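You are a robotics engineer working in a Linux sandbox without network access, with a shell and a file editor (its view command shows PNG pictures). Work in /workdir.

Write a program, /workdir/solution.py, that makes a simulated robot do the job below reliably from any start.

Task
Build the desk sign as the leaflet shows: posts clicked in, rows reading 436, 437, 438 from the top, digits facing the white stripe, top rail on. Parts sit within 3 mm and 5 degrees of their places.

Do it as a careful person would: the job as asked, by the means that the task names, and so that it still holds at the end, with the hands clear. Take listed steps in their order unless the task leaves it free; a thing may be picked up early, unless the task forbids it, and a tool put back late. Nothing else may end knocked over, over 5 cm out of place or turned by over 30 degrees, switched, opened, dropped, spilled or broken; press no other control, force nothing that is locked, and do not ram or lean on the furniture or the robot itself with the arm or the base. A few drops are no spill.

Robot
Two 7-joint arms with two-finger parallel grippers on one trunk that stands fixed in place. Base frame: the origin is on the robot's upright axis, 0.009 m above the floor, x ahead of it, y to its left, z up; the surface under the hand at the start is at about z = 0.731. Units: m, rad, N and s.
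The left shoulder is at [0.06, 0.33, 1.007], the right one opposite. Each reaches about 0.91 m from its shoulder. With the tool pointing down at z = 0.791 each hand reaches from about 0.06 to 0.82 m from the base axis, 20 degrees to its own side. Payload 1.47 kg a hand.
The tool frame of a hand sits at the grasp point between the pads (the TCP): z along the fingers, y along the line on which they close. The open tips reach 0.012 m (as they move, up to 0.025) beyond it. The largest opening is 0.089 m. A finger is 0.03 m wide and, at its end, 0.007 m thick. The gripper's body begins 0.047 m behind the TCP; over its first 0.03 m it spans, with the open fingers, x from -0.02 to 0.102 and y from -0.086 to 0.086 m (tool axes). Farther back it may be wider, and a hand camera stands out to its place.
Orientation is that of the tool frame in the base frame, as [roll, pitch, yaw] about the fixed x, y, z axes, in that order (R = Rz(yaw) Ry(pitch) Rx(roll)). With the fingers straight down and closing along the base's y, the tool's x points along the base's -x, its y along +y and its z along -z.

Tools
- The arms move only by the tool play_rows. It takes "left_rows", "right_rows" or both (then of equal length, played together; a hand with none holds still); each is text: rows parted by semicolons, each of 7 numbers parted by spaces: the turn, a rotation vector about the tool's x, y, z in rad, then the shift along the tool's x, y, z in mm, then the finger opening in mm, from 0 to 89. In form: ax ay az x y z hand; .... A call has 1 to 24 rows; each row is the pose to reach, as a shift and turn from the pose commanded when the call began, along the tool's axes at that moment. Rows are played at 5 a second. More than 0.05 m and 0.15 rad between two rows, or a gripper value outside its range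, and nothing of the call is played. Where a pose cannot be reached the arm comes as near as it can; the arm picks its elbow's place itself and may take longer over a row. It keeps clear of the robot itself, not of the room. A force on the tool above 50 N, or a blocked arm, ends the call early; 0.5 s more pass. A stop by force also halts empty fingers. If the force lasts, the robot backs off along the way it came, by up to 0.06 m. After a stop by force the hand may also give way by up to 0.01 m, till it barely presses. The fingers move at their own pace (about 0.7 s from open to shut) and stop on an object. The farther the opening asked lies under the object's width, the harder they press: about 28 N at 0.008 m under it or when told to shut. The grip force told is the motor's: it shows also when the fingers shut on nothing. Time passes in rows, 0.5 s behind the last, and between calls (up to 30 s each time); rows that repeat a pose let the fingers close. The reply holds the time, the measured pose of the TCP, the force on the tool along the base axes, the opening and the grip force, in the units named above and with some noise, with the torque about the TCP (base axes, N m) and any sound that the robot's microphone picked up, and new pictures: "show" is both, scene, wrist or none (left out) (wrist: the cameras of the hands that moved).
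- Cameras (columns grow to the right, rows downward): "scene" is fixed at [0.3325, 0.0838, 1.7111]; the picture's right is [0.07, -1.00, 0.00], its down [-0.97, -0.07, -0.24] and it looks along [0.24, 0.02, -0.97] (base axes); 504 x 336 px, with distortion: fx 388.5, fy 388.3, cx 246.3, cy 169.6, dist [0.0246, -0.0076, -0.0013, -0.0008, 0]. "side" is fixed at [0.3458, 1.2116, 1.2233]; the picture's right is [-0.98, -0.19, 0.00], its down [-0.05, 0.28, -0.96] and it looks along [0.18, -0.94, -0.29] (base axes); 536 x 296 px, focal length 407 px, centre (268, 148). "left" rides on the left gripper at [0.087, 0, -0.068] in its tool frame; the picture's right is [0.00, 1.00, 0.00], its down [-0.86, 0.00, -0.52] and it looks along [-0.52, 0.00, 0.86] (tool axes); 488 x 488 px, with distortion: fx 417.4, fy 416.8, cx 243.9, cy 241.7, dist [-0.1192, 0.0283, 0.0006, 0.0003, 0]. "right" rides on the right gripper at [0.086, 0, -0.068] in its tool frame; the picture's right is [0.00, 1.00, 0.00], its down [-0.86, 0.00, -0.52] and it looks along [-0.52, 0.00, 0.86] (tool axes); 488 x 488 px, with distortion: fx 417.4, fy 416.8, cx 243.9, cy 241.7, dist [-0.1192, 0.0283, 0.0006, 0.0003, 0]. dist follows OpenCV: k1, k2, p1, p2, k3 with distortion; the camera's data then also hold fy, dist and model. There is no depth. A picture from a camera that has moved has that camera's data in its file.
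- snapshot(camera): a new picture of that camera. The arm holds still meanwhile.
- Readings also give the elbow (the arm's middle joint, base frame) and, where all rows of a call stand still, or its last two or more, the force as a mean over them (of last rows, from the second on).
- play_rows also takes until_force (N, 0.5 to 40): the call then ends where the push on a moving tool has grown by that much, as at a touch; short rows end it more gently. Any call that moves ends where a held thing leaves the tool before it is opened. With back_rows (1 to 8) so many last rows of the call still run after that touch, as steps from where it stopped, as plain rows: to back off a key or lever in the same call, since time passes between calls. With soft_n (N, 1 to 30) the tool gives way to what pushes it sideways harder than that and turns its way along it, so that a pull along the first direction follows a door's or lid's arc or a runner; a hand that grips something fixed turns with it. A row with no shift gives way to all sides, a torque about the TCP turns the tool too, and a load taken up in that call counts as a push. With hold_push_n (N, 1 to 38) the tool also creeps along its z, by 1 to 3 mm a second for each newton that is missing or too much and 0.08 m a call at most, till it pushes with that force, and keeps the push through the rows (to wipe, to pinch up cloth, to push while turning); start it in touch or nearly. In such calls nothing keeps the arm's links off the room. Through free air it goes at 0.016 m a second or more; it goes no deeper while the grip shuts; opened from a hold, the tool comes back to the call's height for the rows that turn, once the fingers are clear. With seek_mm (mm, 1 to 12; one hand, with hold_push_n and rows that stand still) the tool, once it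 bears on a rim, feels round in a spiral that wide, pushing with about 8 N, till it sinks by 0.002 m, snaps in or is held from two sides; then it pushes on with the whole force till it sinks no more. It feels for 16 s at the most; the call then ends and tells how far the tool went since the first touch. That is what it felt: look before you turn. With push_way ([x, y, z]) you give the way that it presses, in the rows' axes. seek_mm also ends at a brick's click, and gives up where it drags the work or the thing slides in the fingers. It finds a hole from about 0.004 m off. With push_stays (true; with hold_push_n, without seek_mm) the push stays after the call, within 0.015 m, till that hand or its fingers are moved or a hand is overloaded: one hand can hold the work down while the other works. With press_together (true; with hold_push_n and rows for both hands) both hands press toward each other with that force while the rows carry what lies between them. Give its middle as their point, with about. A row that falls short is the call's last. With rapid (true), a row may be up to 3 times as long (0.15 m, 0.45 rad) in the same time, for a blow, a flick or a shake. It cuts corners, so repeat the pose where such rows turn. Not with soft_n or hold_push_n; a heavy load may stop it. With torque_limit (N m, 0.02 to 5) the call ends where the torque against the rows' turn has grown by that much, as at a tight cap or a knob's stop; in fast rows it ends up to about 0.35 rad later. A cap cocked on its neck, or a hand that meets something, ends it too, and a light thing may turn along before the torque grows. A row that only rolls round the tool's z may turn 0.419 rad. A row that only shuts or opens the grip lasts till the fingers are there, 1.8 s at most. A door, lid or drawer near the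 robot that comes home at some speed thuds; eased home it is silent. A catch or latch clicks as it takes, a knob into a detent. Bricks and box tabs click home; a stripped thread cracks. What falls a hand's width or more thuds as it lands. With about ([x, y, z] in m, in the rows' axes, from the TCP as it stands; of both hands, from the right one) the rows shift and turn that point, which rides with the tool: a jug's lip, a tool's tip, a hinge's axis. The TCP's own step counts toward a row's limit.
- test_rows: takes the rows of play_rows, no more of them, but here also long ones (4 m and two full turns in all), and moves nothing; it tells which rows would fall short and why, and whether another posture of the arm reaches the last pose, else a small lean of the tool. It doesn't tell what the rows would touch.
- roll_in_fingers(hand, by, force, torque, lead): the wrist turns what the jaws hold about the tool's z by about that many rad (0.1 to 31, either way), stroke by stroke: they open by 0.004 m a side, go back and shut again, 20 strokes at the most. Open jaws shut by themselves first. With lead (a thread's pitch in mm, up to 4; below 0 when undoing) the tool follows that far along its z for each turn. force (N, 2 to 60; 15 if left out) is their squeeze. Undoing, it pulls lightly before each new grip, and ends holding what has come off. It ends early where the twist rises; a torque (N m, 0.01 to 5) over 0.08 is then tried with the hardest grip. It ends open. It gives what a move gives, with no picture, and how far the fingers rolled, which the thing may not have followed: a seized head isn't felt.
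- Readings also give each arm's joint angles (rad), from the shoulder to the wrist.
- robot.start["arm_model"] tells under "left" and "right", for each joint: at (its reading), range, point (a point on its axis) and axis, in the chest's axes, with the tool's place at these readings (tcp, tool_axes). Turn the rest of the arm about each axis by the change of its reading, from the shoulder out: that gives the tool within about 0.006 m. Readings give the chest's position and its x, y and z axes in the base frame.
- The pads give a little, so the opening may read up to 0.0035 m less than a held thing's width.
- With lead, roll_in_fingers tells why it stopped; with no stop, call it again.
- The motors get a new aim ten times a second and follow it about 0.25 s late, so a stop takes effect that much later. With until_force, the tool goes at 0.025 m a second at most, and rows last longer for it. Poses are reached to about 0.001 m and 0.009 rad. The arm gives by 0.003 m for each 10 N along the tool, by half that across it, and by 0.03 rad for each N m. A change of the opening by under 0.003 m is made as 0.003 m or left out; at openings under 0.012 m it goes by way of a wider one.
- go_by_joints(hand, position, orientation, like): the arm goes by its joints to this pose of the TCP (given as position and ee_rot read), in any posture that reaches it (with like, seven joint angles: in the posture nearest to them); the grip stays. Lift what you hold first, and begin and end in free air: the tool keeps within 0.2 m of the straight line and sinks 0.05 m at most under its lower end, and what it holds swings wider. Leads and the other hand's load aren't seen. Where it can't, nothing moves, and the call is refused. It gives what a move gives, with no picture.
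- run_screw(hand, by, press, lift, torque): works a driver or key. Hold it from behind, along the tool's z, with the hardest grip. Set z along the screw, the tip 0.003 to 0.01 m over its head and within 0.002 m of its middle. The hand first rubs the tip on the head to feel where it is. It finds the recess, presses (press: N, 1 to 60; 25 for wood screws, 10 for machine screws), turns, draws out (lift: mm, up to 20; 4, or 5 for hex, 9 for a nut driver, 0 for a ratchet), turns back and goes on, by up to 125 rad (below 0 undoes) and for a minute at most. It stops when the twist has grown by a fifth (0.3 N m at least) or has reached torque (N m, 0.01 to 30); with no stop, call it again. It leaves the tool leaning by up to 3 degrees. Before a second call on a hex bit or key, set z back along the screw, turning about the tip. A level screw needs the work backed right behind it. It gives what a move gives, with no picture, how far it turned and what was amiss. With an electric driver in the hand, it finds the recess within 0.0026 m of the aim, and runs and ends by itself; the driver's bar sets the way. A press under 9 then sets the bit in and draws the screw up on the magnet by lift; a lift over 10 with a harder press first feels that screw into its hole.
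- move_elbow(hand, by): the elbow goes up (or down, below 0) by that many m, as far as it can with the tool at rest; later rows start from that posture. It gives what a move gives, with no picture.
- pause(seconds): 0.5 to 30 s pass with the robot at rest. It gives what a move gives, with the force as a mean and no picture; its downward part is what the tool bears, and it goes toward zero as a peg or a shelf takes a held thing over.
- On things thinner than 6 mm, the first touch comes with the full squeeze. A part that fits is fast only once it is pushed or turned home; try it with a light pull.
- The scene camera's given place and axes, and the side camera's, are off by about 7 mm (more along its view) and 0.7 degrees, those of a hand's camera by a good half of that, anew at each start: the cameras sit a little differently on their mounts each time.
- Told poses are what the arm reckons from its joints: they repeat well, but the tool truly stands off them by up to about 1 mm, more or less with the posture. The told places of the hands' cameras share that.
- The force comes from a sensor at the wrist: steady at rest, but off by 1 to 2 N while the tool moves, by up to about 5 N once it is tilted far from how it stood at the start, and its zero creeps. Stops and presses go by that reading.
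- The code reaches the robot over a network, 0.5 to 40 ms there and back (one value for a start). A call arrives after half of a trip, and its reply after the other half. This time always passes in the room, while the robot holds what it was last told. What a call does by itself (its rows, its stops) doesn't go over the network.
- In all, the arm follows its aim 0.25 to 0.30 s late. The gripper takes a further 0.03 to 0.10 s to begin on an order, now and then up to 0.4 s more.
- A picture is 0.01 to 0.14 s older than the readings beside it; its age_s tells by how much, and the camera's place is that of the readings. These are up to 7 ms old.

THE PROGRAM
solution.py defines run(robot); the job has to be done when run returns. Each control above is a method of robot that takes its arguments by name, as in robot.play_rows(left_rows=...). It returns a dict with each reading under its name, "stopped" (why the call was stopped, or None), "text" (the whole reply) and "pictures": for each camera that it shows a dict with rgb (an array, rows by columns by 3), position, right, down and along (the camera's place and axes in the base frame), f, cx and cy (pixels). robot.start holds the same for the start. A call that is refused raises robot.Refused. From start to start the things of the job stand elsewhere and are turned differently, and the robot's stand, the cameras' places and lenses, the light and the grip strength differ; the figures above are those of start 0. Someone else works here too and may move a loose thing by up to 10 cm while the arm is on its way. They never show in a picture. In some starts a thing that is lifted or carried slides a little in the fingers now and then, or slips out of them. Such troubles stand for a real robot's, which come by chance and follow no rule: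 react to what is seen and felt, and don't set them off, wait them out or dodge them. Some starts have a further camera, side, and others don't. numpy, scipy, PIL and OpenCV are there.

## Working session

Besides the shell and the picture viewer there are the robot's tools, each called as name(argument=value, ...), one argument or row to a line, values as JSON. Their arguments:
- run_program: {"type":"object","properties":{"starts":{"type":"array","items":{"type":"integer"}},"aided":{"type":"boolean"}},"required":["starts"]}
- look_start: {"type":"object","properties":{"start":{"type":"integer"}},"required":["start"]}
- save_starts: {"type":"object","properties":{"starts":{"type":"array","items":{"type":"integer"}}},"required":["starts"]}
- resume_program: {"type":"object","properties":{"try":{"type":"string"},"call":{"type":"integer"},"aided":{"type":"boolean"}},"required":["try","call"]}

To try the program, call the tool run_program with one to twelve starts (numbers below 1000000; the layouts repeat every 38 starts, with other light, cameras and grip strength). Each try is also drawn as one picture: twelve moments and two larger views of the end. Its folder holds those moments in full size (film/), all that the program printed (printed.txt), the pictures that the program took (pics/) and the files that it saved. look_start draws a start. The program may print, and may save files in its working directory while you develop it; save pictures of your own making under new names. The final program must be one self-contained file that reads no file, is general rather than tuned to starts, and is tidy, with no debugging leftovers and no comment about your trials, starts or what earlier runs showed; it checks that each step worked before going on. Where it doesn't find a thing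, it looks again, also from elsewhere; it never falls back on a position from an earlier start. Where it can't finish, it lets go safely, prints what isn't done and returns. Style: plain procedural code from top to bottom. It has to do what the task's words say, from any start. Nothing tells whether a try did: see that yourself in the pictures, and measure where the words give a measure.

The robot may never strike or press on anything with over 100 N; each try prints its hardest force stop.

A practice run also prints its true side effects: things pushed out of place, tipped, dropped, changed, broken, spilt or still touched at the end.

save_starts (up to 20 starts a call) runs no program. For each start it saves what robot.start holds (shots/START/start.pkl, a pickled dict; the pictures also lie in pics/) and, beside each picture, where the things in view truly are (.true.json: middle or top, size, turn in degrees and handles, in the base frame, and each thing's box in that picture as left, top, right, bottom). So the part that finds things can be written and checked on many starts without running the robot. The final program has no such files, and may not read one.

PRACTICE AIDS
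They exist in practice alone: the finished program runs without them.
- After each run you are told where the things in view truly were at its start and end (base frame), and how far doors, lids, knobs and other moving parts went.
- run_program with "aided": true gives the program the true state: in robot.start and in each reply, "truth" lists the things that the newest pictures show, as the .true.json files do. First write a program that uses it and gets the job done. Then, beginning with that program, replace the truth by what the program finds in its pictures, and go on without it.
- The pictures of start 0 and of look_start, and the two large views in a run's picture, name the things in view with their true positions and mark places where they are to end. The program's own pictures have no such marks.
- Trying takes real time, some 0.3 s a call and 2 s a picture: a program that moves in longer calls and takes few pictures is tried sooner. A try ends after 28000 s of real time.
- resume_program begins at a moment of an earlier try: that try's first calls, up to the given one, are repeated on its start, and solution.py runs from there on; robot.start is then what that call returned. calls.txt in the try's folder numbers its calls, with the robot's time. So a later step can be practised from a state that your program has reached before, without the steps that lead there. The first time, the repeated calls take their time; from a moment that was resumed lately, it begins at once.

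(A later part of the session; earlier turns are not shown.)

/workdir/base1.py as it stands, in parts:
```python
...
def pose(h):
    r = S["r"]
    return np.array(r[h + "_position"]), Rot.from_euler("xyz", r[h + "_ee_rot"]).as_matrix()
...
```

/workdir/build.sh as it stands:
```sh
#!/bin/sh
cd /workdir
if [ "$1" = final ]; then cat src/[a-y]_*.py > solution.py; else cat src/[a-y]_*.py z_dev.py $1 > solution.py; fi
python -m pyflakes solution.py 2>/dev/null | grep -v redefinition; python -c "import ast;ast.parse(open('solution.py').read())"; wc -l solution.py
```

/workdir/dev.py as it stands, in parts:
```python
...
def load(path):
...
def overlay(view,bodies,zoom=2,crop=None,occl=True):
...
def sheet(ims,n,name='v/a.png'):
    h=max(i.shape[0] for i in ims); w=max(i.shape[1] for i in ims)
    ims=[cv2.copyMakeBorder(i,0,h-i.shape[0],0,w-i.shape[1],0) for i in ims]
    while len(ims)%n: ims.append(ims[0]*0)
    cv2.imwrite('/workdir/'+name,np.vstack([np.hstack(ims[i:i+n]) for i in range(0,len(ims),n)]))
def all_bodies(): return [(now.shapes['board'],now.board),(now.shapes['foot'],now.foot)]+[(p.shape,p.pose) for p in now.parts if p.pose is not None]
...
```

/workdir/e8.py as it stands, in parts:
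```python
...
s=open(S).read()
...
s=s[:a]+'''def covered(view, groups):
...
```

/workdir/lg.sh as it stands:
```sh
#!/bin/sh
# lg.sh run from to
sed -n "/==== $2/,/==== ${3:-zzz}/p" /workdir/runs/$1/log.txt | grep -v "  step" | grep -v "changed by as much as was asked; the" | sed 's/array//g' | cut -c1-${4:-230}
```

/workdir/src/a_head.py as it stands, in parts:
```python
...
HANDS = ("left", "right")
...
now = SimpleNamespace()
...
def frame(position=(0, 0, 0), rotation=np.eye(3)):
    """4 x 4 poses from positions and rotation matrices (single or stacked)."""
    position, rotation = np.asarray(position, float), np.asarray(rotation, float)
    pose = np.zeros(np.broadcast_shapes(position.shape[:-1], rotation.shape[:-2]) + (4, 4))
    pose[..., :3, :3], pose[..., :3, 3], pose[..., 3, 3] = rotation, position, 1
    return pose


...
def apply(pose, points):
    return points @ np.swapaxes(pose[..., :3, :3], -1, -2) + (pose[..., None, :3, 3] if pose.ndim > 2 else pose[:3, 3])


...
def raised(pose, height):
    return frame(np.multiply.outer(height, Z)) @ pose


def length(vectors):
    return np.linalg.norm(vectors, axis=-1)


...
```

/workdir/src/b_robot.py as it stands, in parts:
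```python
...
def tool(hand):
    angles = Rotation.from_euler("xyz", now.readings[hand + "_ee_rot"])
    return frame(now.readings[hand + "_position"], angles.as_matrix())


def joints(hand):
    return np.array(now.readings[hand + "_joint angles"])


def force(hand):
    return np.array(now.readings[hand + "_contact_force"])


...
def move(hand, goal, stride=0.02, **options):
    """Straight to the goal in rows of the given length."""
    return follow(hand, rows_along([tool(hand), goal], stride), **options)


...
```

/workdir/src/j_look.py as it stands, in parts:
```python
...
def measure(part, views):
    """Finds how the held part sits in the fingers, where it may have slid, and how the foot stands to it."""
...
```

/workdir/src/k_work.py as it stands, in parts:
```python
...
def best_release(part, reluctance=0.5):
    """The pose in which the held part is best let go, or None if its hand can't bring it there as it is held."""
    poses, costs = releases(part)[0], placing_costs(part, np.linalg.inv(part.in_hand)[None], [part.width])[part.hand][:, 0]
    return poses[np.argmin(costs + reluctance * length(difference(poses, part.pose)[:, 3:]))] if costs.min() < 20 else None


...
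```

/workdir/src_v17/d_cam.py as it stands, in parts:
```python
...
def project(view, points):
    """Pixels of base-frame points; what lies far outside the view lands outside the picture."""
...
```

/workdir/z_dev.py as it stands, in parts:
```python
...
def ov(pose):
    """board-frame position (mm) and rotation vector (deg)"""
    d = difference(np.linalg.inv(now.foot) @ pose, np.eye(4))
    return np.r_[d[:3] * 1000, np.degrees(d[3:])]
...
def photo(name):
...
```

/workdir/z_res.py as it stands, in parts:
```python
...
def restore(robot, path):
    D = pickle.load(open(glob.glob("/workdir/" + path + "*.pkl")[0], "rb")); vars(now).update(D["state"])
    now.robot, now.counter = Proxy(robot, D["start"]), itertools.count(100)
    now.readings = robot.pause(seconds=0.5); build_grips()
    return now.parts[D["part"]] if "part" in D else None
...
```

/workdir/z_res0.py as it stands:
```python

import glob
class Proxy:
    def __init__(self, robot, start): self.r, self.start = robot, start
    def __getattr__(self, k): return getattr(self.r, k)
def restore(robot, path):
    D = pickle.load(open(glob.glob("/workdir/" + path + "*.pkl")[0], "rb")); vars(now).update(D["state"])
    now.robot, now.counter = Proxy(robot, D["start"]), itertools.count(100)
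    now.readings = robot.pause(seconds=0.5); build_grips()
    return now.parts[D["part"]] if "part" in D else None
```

```bash
cd /workdir && ./lg.sh 021_start0 "the 8 of 438" "the 4 of 437" 215 | grep -v "cpu 0.0$" | head -24; grep -c "<measure" runs/021_*/log.txt | tr '\n' ' '
```

```text
 501.9 c246  >install ==== the 8 of 438
 501.9 c246    <rank_grasps [(1.7, 'left', ([ 0.,  0., 27.]), [0.0, -0.0, -1.0], [0.0, 1.0, -0.0])] cpu 0.4
 512.3 c251    >close_in left look 78 [-122.5 -191.4   -2.1   -0.1    0.6    0.1] est-true [ 0.2  0.1 -0.9] tilt 0
 526.3 c260    <measure d027 foot [0.  0.1 0.1] moved [-0.4  0.1 -0.9  0.4 -0.3 -0.2] at [ -0.2 -48.8 172.1  -0.2   0.6  -0.1] fits [(31, 0.97), (31, 0.97)] est-true [-0.2 -0.4  0.2] tilt 0 cpu 2.2
 530.6 c263    <measure d028 foot [0.1 0.2 0.1] moved [ 0.2  0.7  0.2 -0.4  1.  -2. ] at [  1.  -48.  146.    0.9  -0.8   2. ] fits [(28, 0.91), (30, 0.93)] est-true [ 1.1  0.4 -0.9] tilt 1 cpu 2.0
 533.4 c266    <measure d029 foot [0.  0.  0.1] moved [-0.1  0.   0.7 -0.1  0.2 -0.5] at [ -0.1 -47.3 147.4   0.5   0.2   0.8] fits [(28, 0.91), (28, 0.91)] est-true [ 0.9  0.1 -0.6] tilt 1 cpu 2.2
 536.5 c269    <measure d030 foot [0.1 0.  0. ] moved [-0.1  0.2  0.1 -0.1  0.4 -0.3] at [  0.3 -48.2 146.4   0.2  -0.4   0.2] fits [(29, 0.93), (29, 0.93)] est-true [ 1.3  0.1 -0.6] tilt 1 cpu 2.1
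 543.1 c273    <measure d031 foot [-0. -0.  0.] moved [-0.1  0.1 -0.3 -0.  -0.2 -0.3] at [ -0.1 -47.1 147.6   0.   -0.4   0.5] fits [(25, 0.85), (26, 0.85)] est-true [ 1.8  0.2 -0.4] tilt 1 cpu 2.3
 549.9 c277    <measure d032 foot [ 0. -0.  0.] moved [ 0.4  0.1  0.   0.   0.2 -0.3] at [  0.3 -47.9 147.8   0.2  -0.4   0.9] fits [(26, 0.85), (26, 0.86)] est-true [ 1.2  0.4 -0.2] tilt 1 cpu 2.1
 552.8 c280    <measure d033 foot [-0.  -0.1  0. ] moved [-0.3  0.3  0.2 -0.1  0.2 -0.1] at [ -0.5 -47.6 146.    0.4   0.2   0.3] fits [(26, 0.84), (26, 0.86)] est-true [ 1.3 -0.4 -0.9] tilt 1 cpu 2.1
 559.4 c284    <measure d034 foot [-0.  -0.1  0. ] moved [ 0.1 -0.1 -0.3 -0.1  0.1 -0.2] at [  0.2 -48.6 148.6   0.2   0.3   0.2] fits [(28, 0.88), (28, 0.88)] est-true [ 2.  -0.4 -0.3] tilt 2 cpu 2.1
 562.3 c287    <measure d035 foot [-0.1 -0.   0. ] moved [ 0.2 -0.1  0.3  0.   0.1 -0.4] at [ -0.2 -47.9 146.3   0.4  -0.1   0.6] fits [(26, 0.85), (26, 0.85)] est-true [ 1.7  0.4 -0.6] tilt 1 cpu 1.8
 568.6 c291    <measure d036 foot [ 0.1 -0.2  0. ] moved [-0.1  0.3 -0.1 -0.  -0.5 -0. ] at [  0.4 -47.  148.   -0.3  -0.    0.4] fits [(22, 0.77), (24, 0.79)] est-true [ 1.5  0.1 -0.9] tilt 2 cpu 1.9
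 574.5 c293    !bring it does not go in
 602.8 c302    <measure d037 foot [ 0.3 -0.   0. ] moved [-0.1  0.4 -0.2 -0.2 -1.1 -0.3] at [ -0.7 -48.4 169.2  -1.2   0.    0.2] fits [(21, 0.74), (21, 0.74)] est-true [ 2.5 -0.1 -0.8] tilt 1 cpu 1.9
 606.6 c305    <measure d038 foot [ 0.3 -0.2  0. ] moved [ 0.5 -0.6 -0.5  0.2  0.3  1.1] at [  0.4 -45.7 147.3   0.5   0.2  -1.1] fits [(21, 0.75), (23, 0.78)] est-true [ 1.7  0.4 -0.6] tilt 1 cpu 1.9
 609.4 c308    <measure d039 foot [ 0.4 -0.1  0.1] moved [-0.1 -0.1 -0.   0.   0.   0.8] at [ -0.8 -48.5 147.2   0.    0.1  -1. ] fits [(25, 0.84), (25, 0.84)] est-true [1.5 0.8 0.2] tilt 1 cpu 1.7
 612.0 c311    <measure d040 foot [ 0.4 -0.1  0.1] moved [-0.  -0.1  0.3 -0.  -0.1  0.6] at [  0.1 -48.8 145.9  -0.1   0.1  -0.5] fits [(24, 0.82), (24, 0.82)] est-true [ 1.3  0.5 -0.1] tilt 1 cpu 1.7
 618.2 c315    <measure d041 foot [ 0.4 -0.1  0. ] moved [-0.1 -0.2 -0.1  0.1 -0.3  0.3] at [ -0.9 -47.  148.   -0.2   0.2  -0.7] fits [(22, 0.79), (22, 0.79)] est-true [1.4 0.3 0. ] tilt 1 cpu 1.7
 624.6 c319    <measure d042 foot [ 0.3 -0.1  0. ] moved [-0.3  0.  -0.1  0.  -0.  -0.4] at [  0.1 -48.3 147.5  -0.2   0.3  -0.3] fits [(24, 0.83), (26, 0.87)] est-true [ 1.3  0.  -0.5] tilt 1 cpu 2.1
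 631.4 c323    <measure d043 foot [ 0.4 -0.   0. ] moved [-0.1 -0.1  0.1 -0.   0.3  0.2] at [ -0.2 -48.5 147.7   0.    0.1  -0.5] fits [(24, 0.84), (25, 0.85)] est-true [ 1.  -0.1 -0.3] tilt 1 cpu 1.7
 637.8 c327    <measure d044 foot [ 0.3 -0.1  0. ] moved [ 0.   0.1 -0.   0.  -0.3  0.3] at [  0.4 -47.5 147.9  -0.3   0.1  -0.8] fits [(24, 0.83), (24, 0.83)] est-true [ 0.6 -0.2 -0.1] tilt 1 cpu 1.7
 641.1 c330    <measure d045 foot [ 0.4 -0.2  0. ] moved [-0.2 -0.1 -0.2  0.   0.3  0.1] at [ -0.6 -47.8 145.2   0.1  -0.4  -0.1] fits [(23, 0.82), (24, 0.83)] est-true [0.7 0.4 0.2] tilt 0 cpu 1.8
 654.3 c336   <seen_in_place d046 True [  0.  -47.9  19.2  -0.    0.    0. ] False est-true [ 0.9  0.4 -0.9] tilt 0 cpu 0.9
runs/021_start0/log.txt:62 runs/021_start2/log.txt:37 runs/021_start21/log.txt:32 runs/021_start23/log.txt:31 runs/021_start24/log.txt:29 runs/021_start26/log.txt:30 runs/021_start27/log.txt:19 runs/021_start28/log.txt:33 runs/021_start29/log.txt:29 runs/021_start3/log.txt:29 runs/021_start30/log.txt:26 runs/021_start5/log.txt:32 
```

```bash
cd /workdir && ./lg.sh 021_start0 "the 8 of 438" "the 4 of 437" 150 | grep slide_to; ./lg.sh 021_start0 "the 3 of 437" "the 7 of 437" 190 | grep -E "slide_to|measure|rank" | cut -c14- | head -20; cat > t25.py <<'EOF'
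exec(open('dev.py').read())
ims=[]
for f in sys.argv[1:]:
    D,V,part=load('runs/'+f); measure(part,V)
    for v in V:
        c=project(v,apply(part.pose,part.shape.middle)-0.015*Z).clip(100,388).astype(int)
        ims+=[overlay(v,all_bodies(),3,(c[0]-100,c[1]-100,c[0]+100,c[1]+100))]
sheet(ims,2)
EOF
python t25.py 021_start0/d031 021_start0/d036
```

```text
 517.1 c253     <slide_to True left [-0.5  0.5 -0.4 -5.7  1.3 -0.6] F [ 0.2  0.  -0.4] cpu 0.0
 541.5 c270    <slide_to False left [ -0.8  -0.1 -46.9  -0.    0.   -3. ] F [0.9 0.1 0.2] cpu 0.0
 548.3 c274    <slide_to False left [ -1.    0.3 -47.3  -0.   -0.   -2. ] F [1.  0.1 0.2] cpu 0.0
 557.9 c281    <slide_to False left [ -1.2  -0.4 -47.6  -0.5   5.1  -3.1] F [0.7 1.  0.1] cpu 0.0
 567.1 c288    <slide_to False left [ -0.6   0.  -47.6   0.8   7.1  -5.1] F [ 0.4 -0.1  0.1] cpu 0.0
 573.2 c292    <slide_to False left [ -0.7  -0.4 -51.3   0.    0.    0. ] F [-0.1  0.3  0.4] cpu 0.0
 616.7 c312    <slide_to False left [ -0.3  -0.4 -46.9   4.   10.9  -9. ] F [ 1.  -0.2 -0.5] cpu 0.0
 623.0 c316    <slide_to False left [ -0.7   0.3 -47.7  -1.    0.1  -2. ] F [0.2 0.  0.1] cpu 0.0
 629.8 c320    <slide_to False left [ -0.7  -0.1 -47.6   1.4   3.9  -2. ] F [0.6 0.1 0.1] cpu 0.0
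 636.2 c324    <slide_to False left [ -0.3   0.5 -47.5   1.   -0.1  -2. ] F [0.  0.  0.2] cpu 0.0
 650.2 c332    <slide_to True left [-1.2 -0.2 -0.2 -5.2 -2.8 -5. ] F [ 3.1 -0.4  0.5] cpu 0.0
  <rank_grasps [(1.6, 'left', ([ 0.,  0., 27.]), [0.0, -0.0, -1.0], [0.0, 1.0, -0.0])] cpu 0.4
   <slide_to True left [-0.  -0.   0.2  0.  -0.9 -2.5] F [ 0.   0.  -0.4] cpu 0.0
  <measure d051 foot [ 0.1 -0.1 -0. ] moved [-0.5  0.3 -1.1 -0.  -0.9 -0.1] at [  0.9  -1.3 173.6  -1.3  -0.1   0.1] fits [(30, 0.95), (31, 0.95)] est-true [ 0.  -0.2  0.6] tilt
  <measure d052 foot [-0.1  0.1 -0. ] moved [ 0.3 -0.2  0.4 -0.4  1.2 -0.6] at [  1.2   0.1 146.5   1.6  -0.9   0.2] fits [(25, 0.84), (27, 0.88)] est-true [ 0.2  0.4 -0.6] tilt
  <measure d053 foot [ 0.   0.1 -0.1] moved [ 0.2  0.9  0.2  0.1  0.8 -1.7] at [  0.6   1.1 146.1   0.4   0.5   1.9] fits [(25, 0.84), (28, 0.91)] est-true [ 0.7  0.4 -0.9] tilt
  <measure d054 foot [ 0.1  0.  -0. ] moved [-0.2  0.2 -0.1  0.  -0.1 -0.4] at [ -0.2   0.4 146.7  -0.    0.1   0.4] fits [(27, 0.88), (27, 0.88)] est-true [ 1.  -0.3 -0.3] tilt
  <slide_to False left [ -1.   -0.3 -44.3  -4.1  -0.7  -7. ] F [ 1.  -0.3 -3.4] cpu 0.0
  <measure d055 foot [ 0.   0.  -0.1] moved [-0.   0.2  0.1 -0.1 -0.4 -0.2] at [ -0.2  -0.3 149.9  -0.3   0.    0.7] fits [(25, 0.84), (26, 0.86)] est-true [ 0.9 -0.  -0.1] tilt
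  <measure d056 foot [ 0.1 -0.1 -0.1] moved [-0.   0.2  0.1 -0.1 -0.   0.1] at [ -0.4  -0.3 146.2  -0.2  -0.    0. ] fits [(27, 0.87), (27, 0.88)] est-true [ 1.8 -0.1 -0.8] tilt
  <slide_to False left [ -1.2  -0.6 -46.8   2.1   0.8  -6. ] F [ 0.6 -0.5 -1. ] cpu 0.0
  <measure d057 foot [ 0.   0.1 -0. ] moved [-0.1 -0.5  0.   0.3  0.2 -0.3] at [  0.2   0.7 148.2   0.4   0.1   0.2] fits [(26, 0.86), (27, 0.89)] est-true [ 1.4  0.  -0.8] tilt
  <slide_to False left [ -0.5  -0.3 -47.4   0.5   5.   -6. ] F [0. 0. 0.] cpu 0.0
  <measure d058 foot [ 0.   0.1 -0.1] moved [ 0.2  0.2 -0.2 -0.1  0.4 -0.3] at [  0.3  -0.6 148.4   0.7   0.1   0.4] fits [(24, 0.83), (25, 0.86)] est-true [ 1.4  0.7 -0.6] tilt
  <slide_to False left [ -0.3   0.4 -47.6   1.7   6.9  -8.1] F [-0.1 -0.2  0.3] cpu 0.0
  <measure d059 foot [ 0.2 -0.1 -0.1] moved [-0.3  0.2  0.2 -0.  -0.3 -0.1] at [  0.3   0.7 147.5   0.3  -0.3   0.4] fits [(26, 0.85), (27, 0.87)] est-true [ 1.6 -0.3 -0.5] tilt
  <slide_to False left [ -1.1  -0.3 -47.4   2.8   7.9  -7.1] F [ 2.4 -0.4  0.2] cpu 0.0
  <measure d060 foot [ 0.1  0.1 -0.1] moved [ 0.2 -0.1  0.3 -0.1 -0.4  1. ] at [ -1.   -0.3 147.3  -0.1  -0.3  -0.4] fits [(24, 0.81), (27, 0.88)] est-true [ 1.3 -0.  -0.7] tilt
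  <slide_to False left [ -0.1  -0.7 -47.2  -0.3  -3.   -3. ] F [-0.4 -0.1  0. ] cpu 0.0
  <measure d061 foot [ 0.1 -0.1 -0.1] moved [ 0.6 -0.   8.7 -0.1  0.2 -0. ] at [ -0.9   1.6 161.5   0.3   0.1  -0.1] fits [(11, 0.58), (24, 0.83)] est-true [ 1.4  0.8 -0.5] tilt
  <measure d062 foot [ 0.1 -0.1 -0.1] moved [-0.2 -0.5  0.1  0.2  0.7  0.2] at [  0.1  -0.2 146.3   0.5   0.2   0.3] fits [(23, 0.82), (23, 0.83)] est-true [ 1.2 -0.  -0.7] tilt
```

View /workdir/v/a.png

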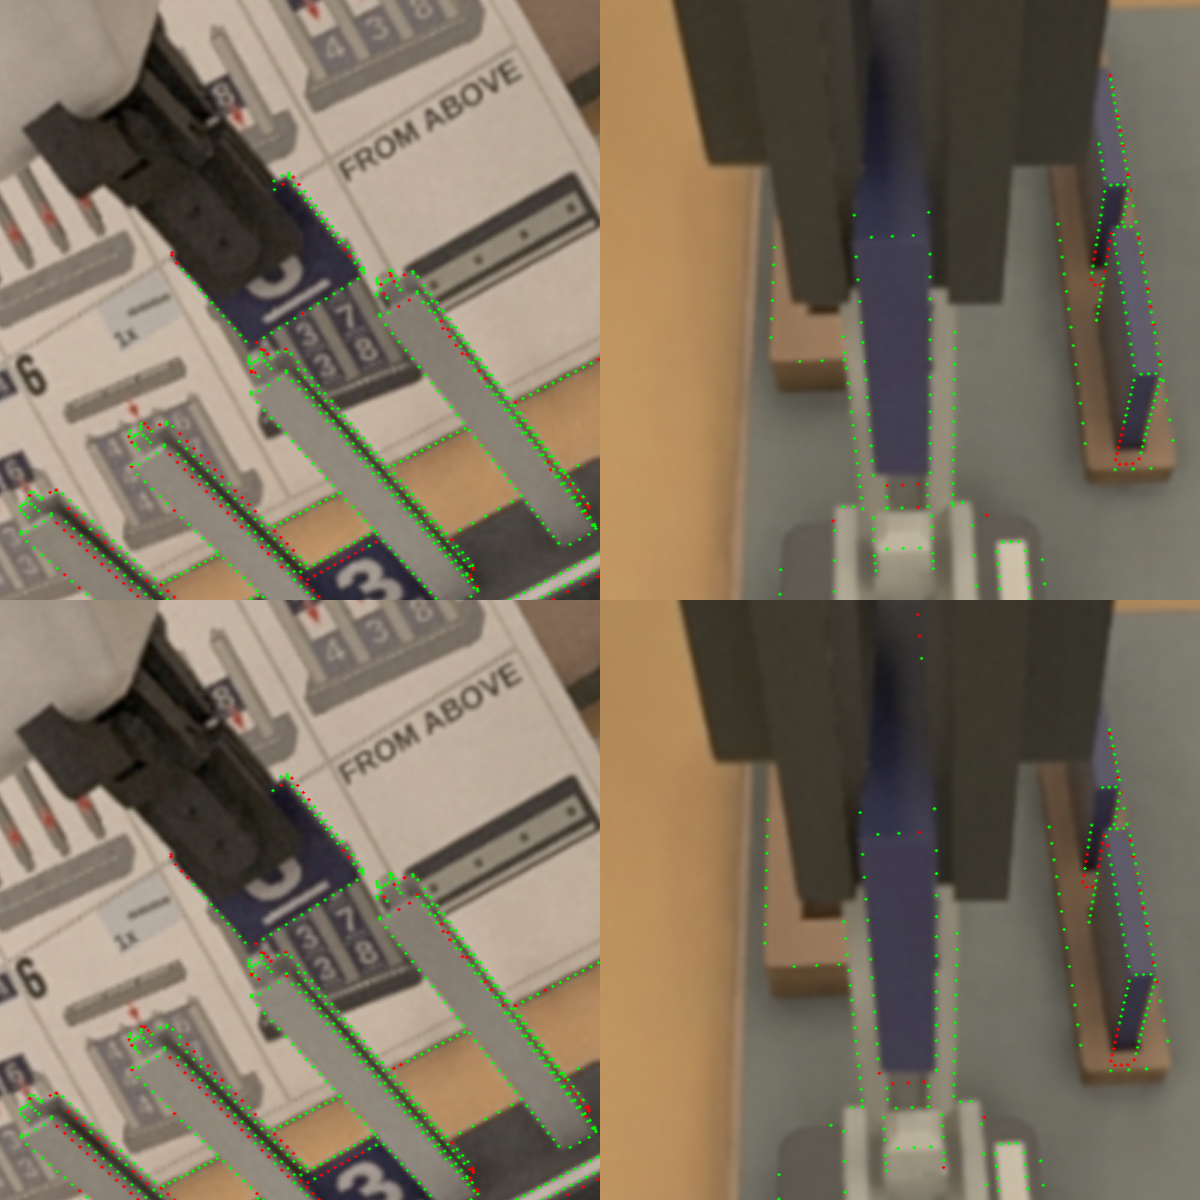

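```bash
cd /workdir && sed -n "/==== the 8 of 438/,/==== the 7 of 437/p" runs/021_start0/log.txt | grep reply | sed 's/the force on the tool changed by as much as was asked; the commanded pose now/F/' | cut -c1-150; for r in runs/021_* runs/017_*; do echo -n "$r: "; awk '/==== /{n=$0; sub(/.*==== /,"",n)} /<measure/{m=1} /<slide_to/{if(m&&/False/){x=$0; sub(/.*left \[/,"",x); split(x,a," "); if (n!~/rail|post/ || a[3]<-6) printf "%s(%s %s %s) ", n,a[1],a[2],a[3]}; m=0}' $r/log.txt | sed 's/the //g; s/ of /\//g' | cut -c1-330; echo; done
```

```text
 541.5 c270     reply ['stopped in row 12 (left hand): F l'] [0.9 0.1 0.2] [-1.   0.5 -0.2]
 548.3 c274     reply ['stopped in row 11 (left hand): F l'] [1.  0.1 0.2] [-0.8  0.5 -0.2]
 557.9 c281     reply ['stopped in row 12 (left hand): F l'] [0.7 1.  0.1] [-0.8  0.6 -0.1]
 567.1 c288     reply ['stopped in row 11 (left hand): F l'] [ 0.4 -0.1  0.1] [-0.7  0.6 -0.1]
 573.2 c292     reply ['stopped in row 10 (left hand): F l'] [-0.1  0.3  0.4] [-0.8  0.6 -0.3]
 616.7 c312     reply ['stopped in row 12 (left hand): F l'] [ 1.  -0.2 -0.5] [-0.2  0.4  0.3]
 623.0 c316     reply ['stopped in row 13 (left hand): F l'] [0.2 0.  0.1] [-0.2  0.6  0.3]
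 629.8 c320     reply ['stopped in row 12 (left hand): F l'] [0.6 0.1 0.1] [-0.3  0.7  0.1]
 636.2 c324     reply ['stopped in row 13 (left hand): F l'] [0.  0.  0.2] [-0.1  0.9  0.2]
 746.0 c386     reply ['stopped in row 13 (left hand): F l'] [ 1.  -0.3 -3.4] [-0.4  0.6 -0.5]
 755.7 c393     reply ['stopped in row 12 (left hand): F l'] [ 0.6 -0.5 -1. ] [-0.4  0.7 -0.5]
 763.0 c397     reply ['stopped in row 13 (left hand): F l'] [0. 0. 0.] [-0.4  0.7 -0.4]
 770.1 c401     reply ['stopped in row 12 (left hand): F l'] [-0.1 -0.2  0.3] [-0.3  0.6 -0.4]
 777.3 c405     reply ['stopped in row 13 (left hand): F l'] [ 2.4 -0.4  0.2] [-0.3  0.5 -0.5]
 784.2 c409     reply ['stopped in row 12 (left hand): F l'] [-0.4 -0.1  0. ] [-0.3  0.6 -0.5]
 822.7 c422     reply ['stopped in row 12 (left hand): F l'] [-0.1 -0.5 -1.7] [-0.2  0.5 -0.3]
 829.9 c426     reply ['stopped in row 13 (left hand): F l'] [ 0.2 -0.4 -0.2] [-0.2  0.3 -0.3]
runs/021_start0: 8/438(-0.8 -0.1 -46.9) 8/438(-1. 0.3 -47.3) 8/438(-1.2 -0.4 -47.6) 8/438(-0.6 0. -47.6) 8/438(-0.7 -0.4 -51.3) 8/438(-0.3 -0.4 -46.9) 8/438(-0.7 0.3 -47.7) 8/438(-0.7 -0.1 -47.6) 8/438(-0.3 0.5 -47.5) 3/437(-1. -0.3 -44.3) 3/437(-1.2 -0.6 -46.8) 3/437(-0.5 -0.3 -47.4) 3/437(-0.3 0.4 -47.6) 3/437(-1.1 -0.3 -47.4) 3/437(-0.1 -0.7 

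runs/021_start2: post 3(-0.1 0.1 -15.8) post 3(-0.7 0.3 -16.1) post 3(-0.3 0.1 -15.8) 

runs/021_start21: 
runs/021_start23: 
runs/021_start24: 
runs/021_start26: 
runs/021_start27: 
runs/021_start28: 
runs/021_start29: 
runs/021_start3: 
runs/021_start30: 
runs/021_start5: 
runs/017_start0: 
runs/017_start1: 
runs/017_start10: 
runs/017_start11: 
runs/017_start13: 
runs/017_start2: 4/438(-0.6 -0.5 -33.3) 4/438(-0.9 0.1 -32.9) 4/438(-0.4 -0.3 -33.2) 4/438(-0.1 0.1 -33.2) 4/438(-0.5 0.5 -33.) 4/438(-0.4 -0.5 -33.) 4/438(0.1 -0.1 -33.1) 4/438(-0.2 0. -32.7) 4/438(-0.4 -0.1 -33.1) 4/438(-0.5 -0.7 -33.2) 4/438(-0.5 0.2 -33.3) 4/438(-0.8 -0.3 -33.3) 4/438(-0.8 0.3 -33.5) 4/438(-0.3 -0.5 -33.2) 4/438(-0.4 -0.3 -3

runs/017_start3: 
runs/017_start4: 
runs/017_start5: 
runs/017_start6: 
runs/017_start7: 
runs/017_start9: 
```

```bash
cd /workdir && sed -n "/==== post 3/,/==== post 4/p" runs/021_start2/log.txt | sed 's/the force on the tool changed by as much as was asked; the commanded pose now/F/' | cut -c1-190 | head -22;  sed -n "/==== the 4 of 438/,/==== the 7 of 437/p" runs/017_start2/log.txt | grep reply | head -3 | cut -c1-70; sed -n "/==== post 3/,/==== post 4/p" runs/021_start0/log.txt | grep -E "step|reply|slide" | cut -c1-100; sed -n 268,275p runs/021_start0/calls.txt
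```

```text
 289.7 c126  >install ==== post 3
 289.7 c126    <rank_grasps [(3.3, 'left', array([-11.,   0., 128.]), [0.71, 0.0, -0.71], [-0.71, 0.0, -0.71])] cpu 0.5
 306.3 c131    >close_in left look 91 [  18.7 -174.9   -7.7    0.    -0.2    1. ] est-true [-1.7 -0.3 -0.3] tilt 0
 310.9 c133     <slide_to True left [-0.7 -0.5 -0.5  0.5  3.9 -4.3] F [-0.2 -0.2 -0.1] cpu 0.0
 312.0 c134    <close_in width 14.8 of 14.9 cpu 0.0
 315.1 c136    step left [  11.  -153.7  167.1] [-0.5  0.  -1.2]
 331.8 c142    <measure d014 foot [ 0.6 -0.6  0. ] moved [-2.   0.4  1.6 -0.8  0.  -0.8] at [  0.9 -26.4  42.3   0.    0.1   1.3] fits [(53, 0.84), (59, 0.85)] est-true [1.3 0.6 0.7] tilt 0 
 335.3 c145    <measure d015 foot [-0.3 -1.   0.1] moved [ 1.3  0.4  0.3 -0.3  0.2 -0.3] at [  1.1 -26.5  17.6  -0.1  -0.2   0.2] fits [(63, 0.88), (63, 0.88)] est-true [ 0.3  1.3 -1. ] tilt
 338.8 c146     reply ['stopped in row 6 (left hand): F li'] [0.1 0.1 0.3] [-0.4  0.1  0.4]
 338.8 c146    <slide_to False left [ -0.1   0.1 -15.8   0.6   1.1   0.7] F [0.1 0.1 0.3] cpu 0.0
 339.8 c149    <measure d016 foot [-0.5 -1.1  0.1] moved [ 0.3  0.3 -0.6 -0.2  0.3  0. ] at [ -0.6 -26.5  19.2  -0.    0.2   0.3] fits [(64, 0.89), (64, 0.89)] est-true [ 0.8  1.  -0.5] tilt
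 343.3 c150     reply ['stopped in row 7 (left hand): F li'] [-0.2  0.1 -0.4] [-0.2  0.   0.3]
 343.3 c150    <slide_to False left [ -0.7   0.3 -16.1  -0.2   2.   -0. ] F [-0.2  0.1 -0.4] cpu 0.0
 344.2 c153    <measure d017 foot [-0.5 -1.   0.1] moved [ 0.4  0.  -0.3 -0.1  0.2 -0. ] at [ -0.1 -26.9  19.4   0.    0.4   0.3] fits [(62, 0.88), (62, 0.88)] est-true [ 0.6  0.7 -0.2] tilt
 347.7 c154     reply ['stopped in row 7 (left hand): F li'] [-0.3 -0.2  0.1] [-0.2 -0.1  0.1]
 347.7 c154    <slide_to False left [ -0.3   0.1 -15.8  -0.2   2.   -0. ] F [-0.3 -0.2  0.1] cpu 0.0
 348.6 c157    <measure d018 foot [-0.4 -1.   0.1] moved [ 0.2  0.2 -0.2 -0.1  0.1 -0.1] at [ -0.  -27.2  20.    0.    0.4   0.4] fits [(62, 0.88), (62, 0.88)] est-true [ 0.8  1.4 -0.6] tilt
 353.0 c158    <slide_to True left [-0.1 -0.3 -2.3 -1.4 -0.1 -1.4] F [-1.   1.5  2.8] cpu 0.0
 357.5 c162   <seen_in_place d019 True [  0.2 -26.6   1.    0.1  -0.2   0.2] 88 est-true [-0.8 -0.5  0.4] tilt 0 cpu 0.7
 357.5 c162    >press 
 363.1 c164     step left [ -4.7 -22.1 182.8] [-0.4 -0.4 -0.1]
 367.2 c166      reply ['stopped in row 13 (left hand): F l'] [-0.5 -0.1  0.6] [-0.2 -0.3  0.3]
 600.6 c282     reply ['stopped in row 6 (left hand): the force on the
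 606.7 c289     reply ['stopped in row 6 (left hand): the force on the
 610.8 c293     reply ['stopped in row 6 (left hand): the force on the
 287.4 c123     <slide_to True left [ 0.6  0.   0.  -3.4  2.4 -5.4] F [ 0.1  0.2 -0.2] cpu 0.0
 291.1 c126    step left [  12.  -136.4  159.8] [ 0.   0.1 -0.3]
 310.5 c135    <slide_to True left [-0.7  0.3 -3.4  0.   0.   0. ] F [-0.8  0.8  4.2] cpu 0.0
 321.4 c142      reply ['stopped in row 13 (left hand): the force on the tool changed by as much as 
 321.4 c142     <slide_to False left [ 0.2 -0.2 -4.8  2.6  1.6  2.8] F [0.1 0.  0.1] cpu 0.0
 322.2 c143     step left [ -0.2 -24.4 149.5] [ 0.1 -0.1  3.3]
 322.9 c144     step left [  1.1 -23.9 149.4] [0.  0.1 6.4]
 323.6 c145     step left [  1.  -24.1 149.3] [-0.1  0.   9.6]
 324.4 c146     step left [  0.8 -24.7 149.4] [ 0.1  0.  13.1]
 325.1 c147     step left [  0.8 -24.5 149.3] [ 0.1 -0.1 15.3]
 325.8 c148     step left [  1.3 -24.7 148.9] [ 0.2 -0.1 18.5]
 326.6 c149     reply ['heard: snap'] [-2.1  1.3 21.5] [-0.3  0.4 -0.3]
 326.6 c149     step left [  0.1 -23.4 148. ] [-2.1  1.3 21.5]
 328.6 c151     step left [  0.5 -23.9 154.5] [ 0.2  0.1 -0.6]
268 536.5 s snapshot
269 536.5 s snapshot
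270 541.5 s play_rows
271 543.1 s play_rows
272 543.1 s snapshot
273 543.1 s snapshot
274 548.3 s play_rows
275 549.9 s play_rows
```

```bash
cd /workdir && cat z_res0.py > z_res.py && cat >> z_res.py <<'EOF'
def run(robot):
    part = restore(robot, "runs/021_start0/d030"); hand = part.hand
    measure(part, [photo("right"), photo(hand)])
    release = best_release(part, 5)
    shift = np.append((release[:3, 3] - part.pose[:3,3])[:2], 0)
    move(hand, frame(shift) @ tool(hand)); print(joints(hand), ov(tool(hand)))
    for k in range(16):
        move(hand, raised(tool(hand), -0.002))
        print(k, ov(part.pose), force(hand), now.readings[hand + "_wrist_torque"], force("right"), now.readings["stopped"], now.readings["left_elbow"])
        if k in (5, 9) or length(force(hand)) > 10:
            for h in HANDS: cv2.imwrite("p%d%s.png" % (k, h), photo(h).image[::-1, ::-1, ::-1].astype(np.uint8))
        if length(force(hand)) > 10: break
EOF
./build.sh z_res.py
```

```text
1905 solution.py
```

resume_program(
  try="021_start0",
  call=269,
  aided=true,
)

```text
start 0: the program crashed; ended at 538 s after 3 calls; force stops 0; side effects: sign tile is still touched; picture: runs/022_start0/film.png
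truly, at the start (base frame, m): number four tile middle [0.547, 0.296, 0.76], turned -93.0 degrees; number three tile middle [0.619, 0.349, 0.76], turned -93.0 degrees; number eight tile middle [0.528, -0.086, 0.76], turned -93.0 degrees; number four tile middle [0.614, 0.238, 0.76], turned -93.0 degrees; number three tile middle [0.531, -0.031, 0.76], turned -93.0 degrees; number seven tile middle [0.598, -0.09, 0.76], turned -93.0 degrees; number four tile middle [0.595, -0.145, 0.76], turned -93.0 degrees; number three tile middle [0.544, 0.241, 0.76], turned -93.0 degrees; number six tile middle [0.617, 0.293, 0.76], turned -93.0 degrees; sign top rail middle [0.514, 0.089, 0.748], turned 88.0 degrees; grooved post middle [0.688, 0.314, 0.81], turned -93.0 degrees; grooved post middle [0.685, 0.256, 0.81], turned -93.0 degrees; grooved post middle [0.669, -0.059, 0.81], turned -93.0 degrees; grooved post middle [0.667, -0.117, 0.81], turned -93.0 degrees; number two tile middle [0.549, 0.352, 0.76], turned -93.0 degrees; filler cap middle [0.498, -0.301, 0.74], turned 87.0 degrees
truly, at the end (base frame, m): number four tile middle [0.547, 0.296, 0.76], turned -93.0 degrees; number three tile middle [0.619, 0.349, 0.76], turned -93.0 degrees; number eight tile middle [0.657, 0.051, 0.908], turned -96.0 degrees; number four tile middle [0.662, 0.147, 0.781], turned -93.0 degrees; number three tile middle [0.531, -0.031, 0.76], turned -93.0 degrees; number seven tile middle [0.598, -0.09, 0.76], turned -93.0 degrees; number four tile middle [0.595, -0.145, 0.76], turned -93.0 degrees; number three tile middle [0.66, 0.1, 0.781], turned -92.0 degrees; number six tile middle [0.617, 0.293, 0.76], turned -93.0 degrees; sign top rail middle [0.514, 0.089, 0.748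], turned 88.0 degrees; grooved post middle [0.663, 0.171, 0.817], turned -93.0 degrees; grooved post middle [0.661, 0.123, 0.817], turned -93.0 degrees; grooved post middle [0.659, 0.075, 0.817], turned -93.0 degrees; grooved post middle [0.656, 0.027, 0.817], turned -93.0 degrees; sign foot middle [0.66, 0.099, 0.751], turned -93.0 degrees; number five tile middle [0.601, -0.034, 0.76], turned -93.0 degrees
Traceback (most recent call last):
  File "solution.py", line 1896, in run
    measure(part, [photo("right"), photo(hand)])
    ~~~~~~~^^^^^^^^^^^^^^^^^^^^^^^^^^^^^^^^^^^^^
  File "solution.py", line 1835, in outer
    if after: say("<" + name, after(r, *a, **k), "cpu %.1f" % (time.process_time() - t0))
                              ~~~~~^^^^^^^^^^^^
  File "solution.py", line 1847, in _post_measure
    return "%s foot %s moved %s at %s fits %s %s" % (DEV.tag, (difference(now.foot, DEV.foot0) * [1000, 1000, 1000, 57, 57, 57])[[0, 1, 5]], np.r_[d[:3] * 1000, np.degrees(d[3:])], ov(part.pose), [(round(f.part.merit), round(float(f.part.share), 2)) for f in DEV.fits[2:3] + [max(DEV.fits[2:], key=lambda f: f.part.merit)]], truth_of(part))
                                                                                    ^^^^^^^^^
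AttributeError: 'types.SimpleNamespace' object has no attribute 'foot0'
```

```bash
cd /workdir && sed -i 's/; build_grips()$/; build_shapes(); build_grips(); DEV.foot0 = now.foot; now.album = []\n    for p in now.parts: p.shape = now.shapes[p.kind]/' z_res0.py z_res.py && ./build.sh z_res.py
```

```text
1906 solution.py
```

resume_program(
  try="021_start0",
  call=269,
  aided=true,
)

```text
start 0: the program ran to its end; ended at 553 s after 24 calls; force stops 0; side effects: sign tile is still touched; picture: runs/023_start0/film.png
truly, at the start (base frame, m): number four tile middle [0.547, 0.296, 0.76], turned -93.0 degrees; number three tile middle [0.619, 0.349, 0.76], turned -93.0 degrees; number eight tile middle [0.528, -0.086, 0.76], turned -93.0 degrees; number four tile middle [0.614, 0.238, 0.76], turned -93.0 degrees; number three tile middle [0.531, -0.031, 0.76], turned -93.0 degrees; number seven tile middle [0.598, -0.09, 0.76], turned -93.0 degrees; number four tile middle [0.595, -0.145, 0.76], turned -93.0 degrees; number three tile middle [0.544, 0.241, 0.76], turned -93.0 degrees; number six tile middle [0.617, 0.293, 0.76], turned -93.0 degrees; sign top rail middle [0.514, 0.089, 0.748], turned 88.0 degrees; grooved post middle [0.688, 0.314, 0.81], turned -93.0 degrees; grooved post middle [0.685, 0.256, 0.81], turned -93.0 degrees; grooved post middle [0.669, -0.059, 0.81], turned -93.0 degrees; grooved post middle [0.667, -0.117, 0.81], turned -93.0 degrees; number two tile middle [0.549, 0.352, 0.76], turned -93.0 degrees; filler cap middle [0.498, -0.301, 0.74], turned 87.0 degrees
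truly, at the end (base frame, m): number four tile middle [0.547, 0.296, 0.76], turned -93.0 degrees; number three tile middle [0.619, 0.349, 0.76], turned -93.0 degrees; number eight tile middle [0.657, 0.051, 0.88], turned -95.0 degrees; number four tile middle [0.662, 0.147, 0.781], turned -93.0 degrees; number three tile middle [0.531, -0.031, 0.76], turned -93.0 degrees; number seven tile middle [0.598, -0.09, 0.76], turned -93.0 degrees; number four tile middle [0.595, -0.145, 0.76], turned -93.0 degrees; number three tile middle [0.66, 0.1, 0.781], turned -92.0 degrees; number six tile middle [0.617, 0.293, 0.76], turned -93.0 degrees; sign top rail middle [0.514, 0.089, 0.748], turned 88.0 degrees; grooved post middle [0.663, 0.171, 0.817], turned -93.0 degrees; grooved post middle [0.661, 0.123, 0.817], turned -93.0 degrees; grooved post middle [0.659, 0.075, 0.817], turned -93.0 degrees; grooved post middle [0.656, 0.027, 0.817], turned -93.0 degrees; sign foot middle [0.66, 0.099, 0.751], turned -93.0 degrees; number five tile middle [0.601, -0.034, 0.76], turned -93.0 degrees
[ 0.8  0.8 -0.7  1.1  0.5  1.4  1.7] [ -0.7 -47.6 173.5 129.7 123.7  -0.6]
0 [ -0.3 -48.1 143.7   0.2  -0.3   0.3] [ 0.   0.1 -0.6] [-0.01, 0.0, 0.0] [-0.9  0.5 -0.2] None [0.248, 0.1781, 1.181]
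1 [ -0.3 -48.3 141.7   0.2  -0.4   0.3] [ 0.   0.  -0.5] [0.0, 0.01, 0.0] [-1.   0.5 -0.2] None [0.2469, 0.1771, 1.1808]
2 [ -0.1 -48.1 139.6   0.2  -0.4   0.3] [ 0.1  0.5 -0.3] [-0.02, -0.01, 0.01] [-0.9  0.5 -0.1] None [0.2469, 0.1771, 1.1808]
3 [ -0.2 -48.1 138.4   0.2  -0.4   0.3] [ 0.   0.5 -0.3] [-0.01, 0.0, 0.0] [-0.8  0.4 -0.2] None [0.2471, 0.177, 1.18]
4 [ -0.3 -48.  135.8   0.2  -0.4   0.3] [ 0.2  0.3 -0.5] [0.01, 0.01, 0.0] [-1.   0.5 -0.2] None [0.2471, 0.177, 1.18]
5 [ -0.2 -48.  133.6   0.2  -0.4   0.3] [ 0.1  0.3 -0.5] [0.0, 0.0, 0.01] [-0.9  0.5 -0.1] None [0.2471, 0.1759, 1.1803]
6 [ -0.2 -47.9 132.5   0.2  -0.4   0.3] [ 0.3  0.3 -0.5] [0.0, 0.02, 0.01] [-0.9  0.5 -0.2] None [0.2471, 0.1759, 1.1803]
7 [  0.3 -47.9 130.9   0.2  -0.5   0.3] [1.3 0.2 0.5] [-0.04, -0.05, 0.03] [-1.   0.6 -0.2] None [0.2471, 0.1759, 1.1803]
8 [  0.2 -47.8 130.4   0.   -0.7   0.5] [2.  0.2 3.4] [-0.02, -0.07, 0.09] [-0.9  0.6 -0.2] None [0.246, 0.176, 1.1811]
9 [  0.3 -47.8 130.5   0.   -0.7   0.5] [1.1 0.5 4.9] [-0.01, -0.05, 0.12] [-0.8  0.5 -0.2] None [0.246, 0.176, 1.1811]
10 [  0.5 -47.8 130.   -0.   -0.6   0.7] [0.3 0.9 7. ] [-0.08, 0.0, 0.23] [-0.9  0.6 -0.3] None [0.246, 0.176, 1.1811]
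11 [  0.4 -47.6 125.5   0.   -0.5   0.9] [ 2.4 -0.3  3.4] [-0.03, -0.08, 0.27] [-0.8  0.7 -0.5] None [0.2472, 0.175, 1.1799]
12 [  0.5 -47.8 124.    0.   -0.5   0.9] [1.7 0.  4.4] [0.01, -0.03, 0.31] [-0.7  0.6 -0.4] None [0.2469, 0.175, 1.1789]
13 [  0.4 -47.8 121.3   0.   -0.5   0.9] [2.  0.  4.3] [-0.02, 0.0, 0.31] [-0.8  0.7 -0.3] None [0.2471, 0.1741, 1.179]
14 [  0.5 -47.9 119.6   0.   -0.5   0.9] [2.  0.  4.4] [-0.01, 0.02, 0.32] [-0.9  0.6 -0.3] None [0.2469, 0.1738, 1.1778]
15 [  0.6 -47.4 117.9   0.2  -0.5   0.9] [2.  0.  4.4] [-0.01, 0.03, 0.31] [-0.8  0.5 -0.4] None [0.2469, 0.1738, 1.1778]
```

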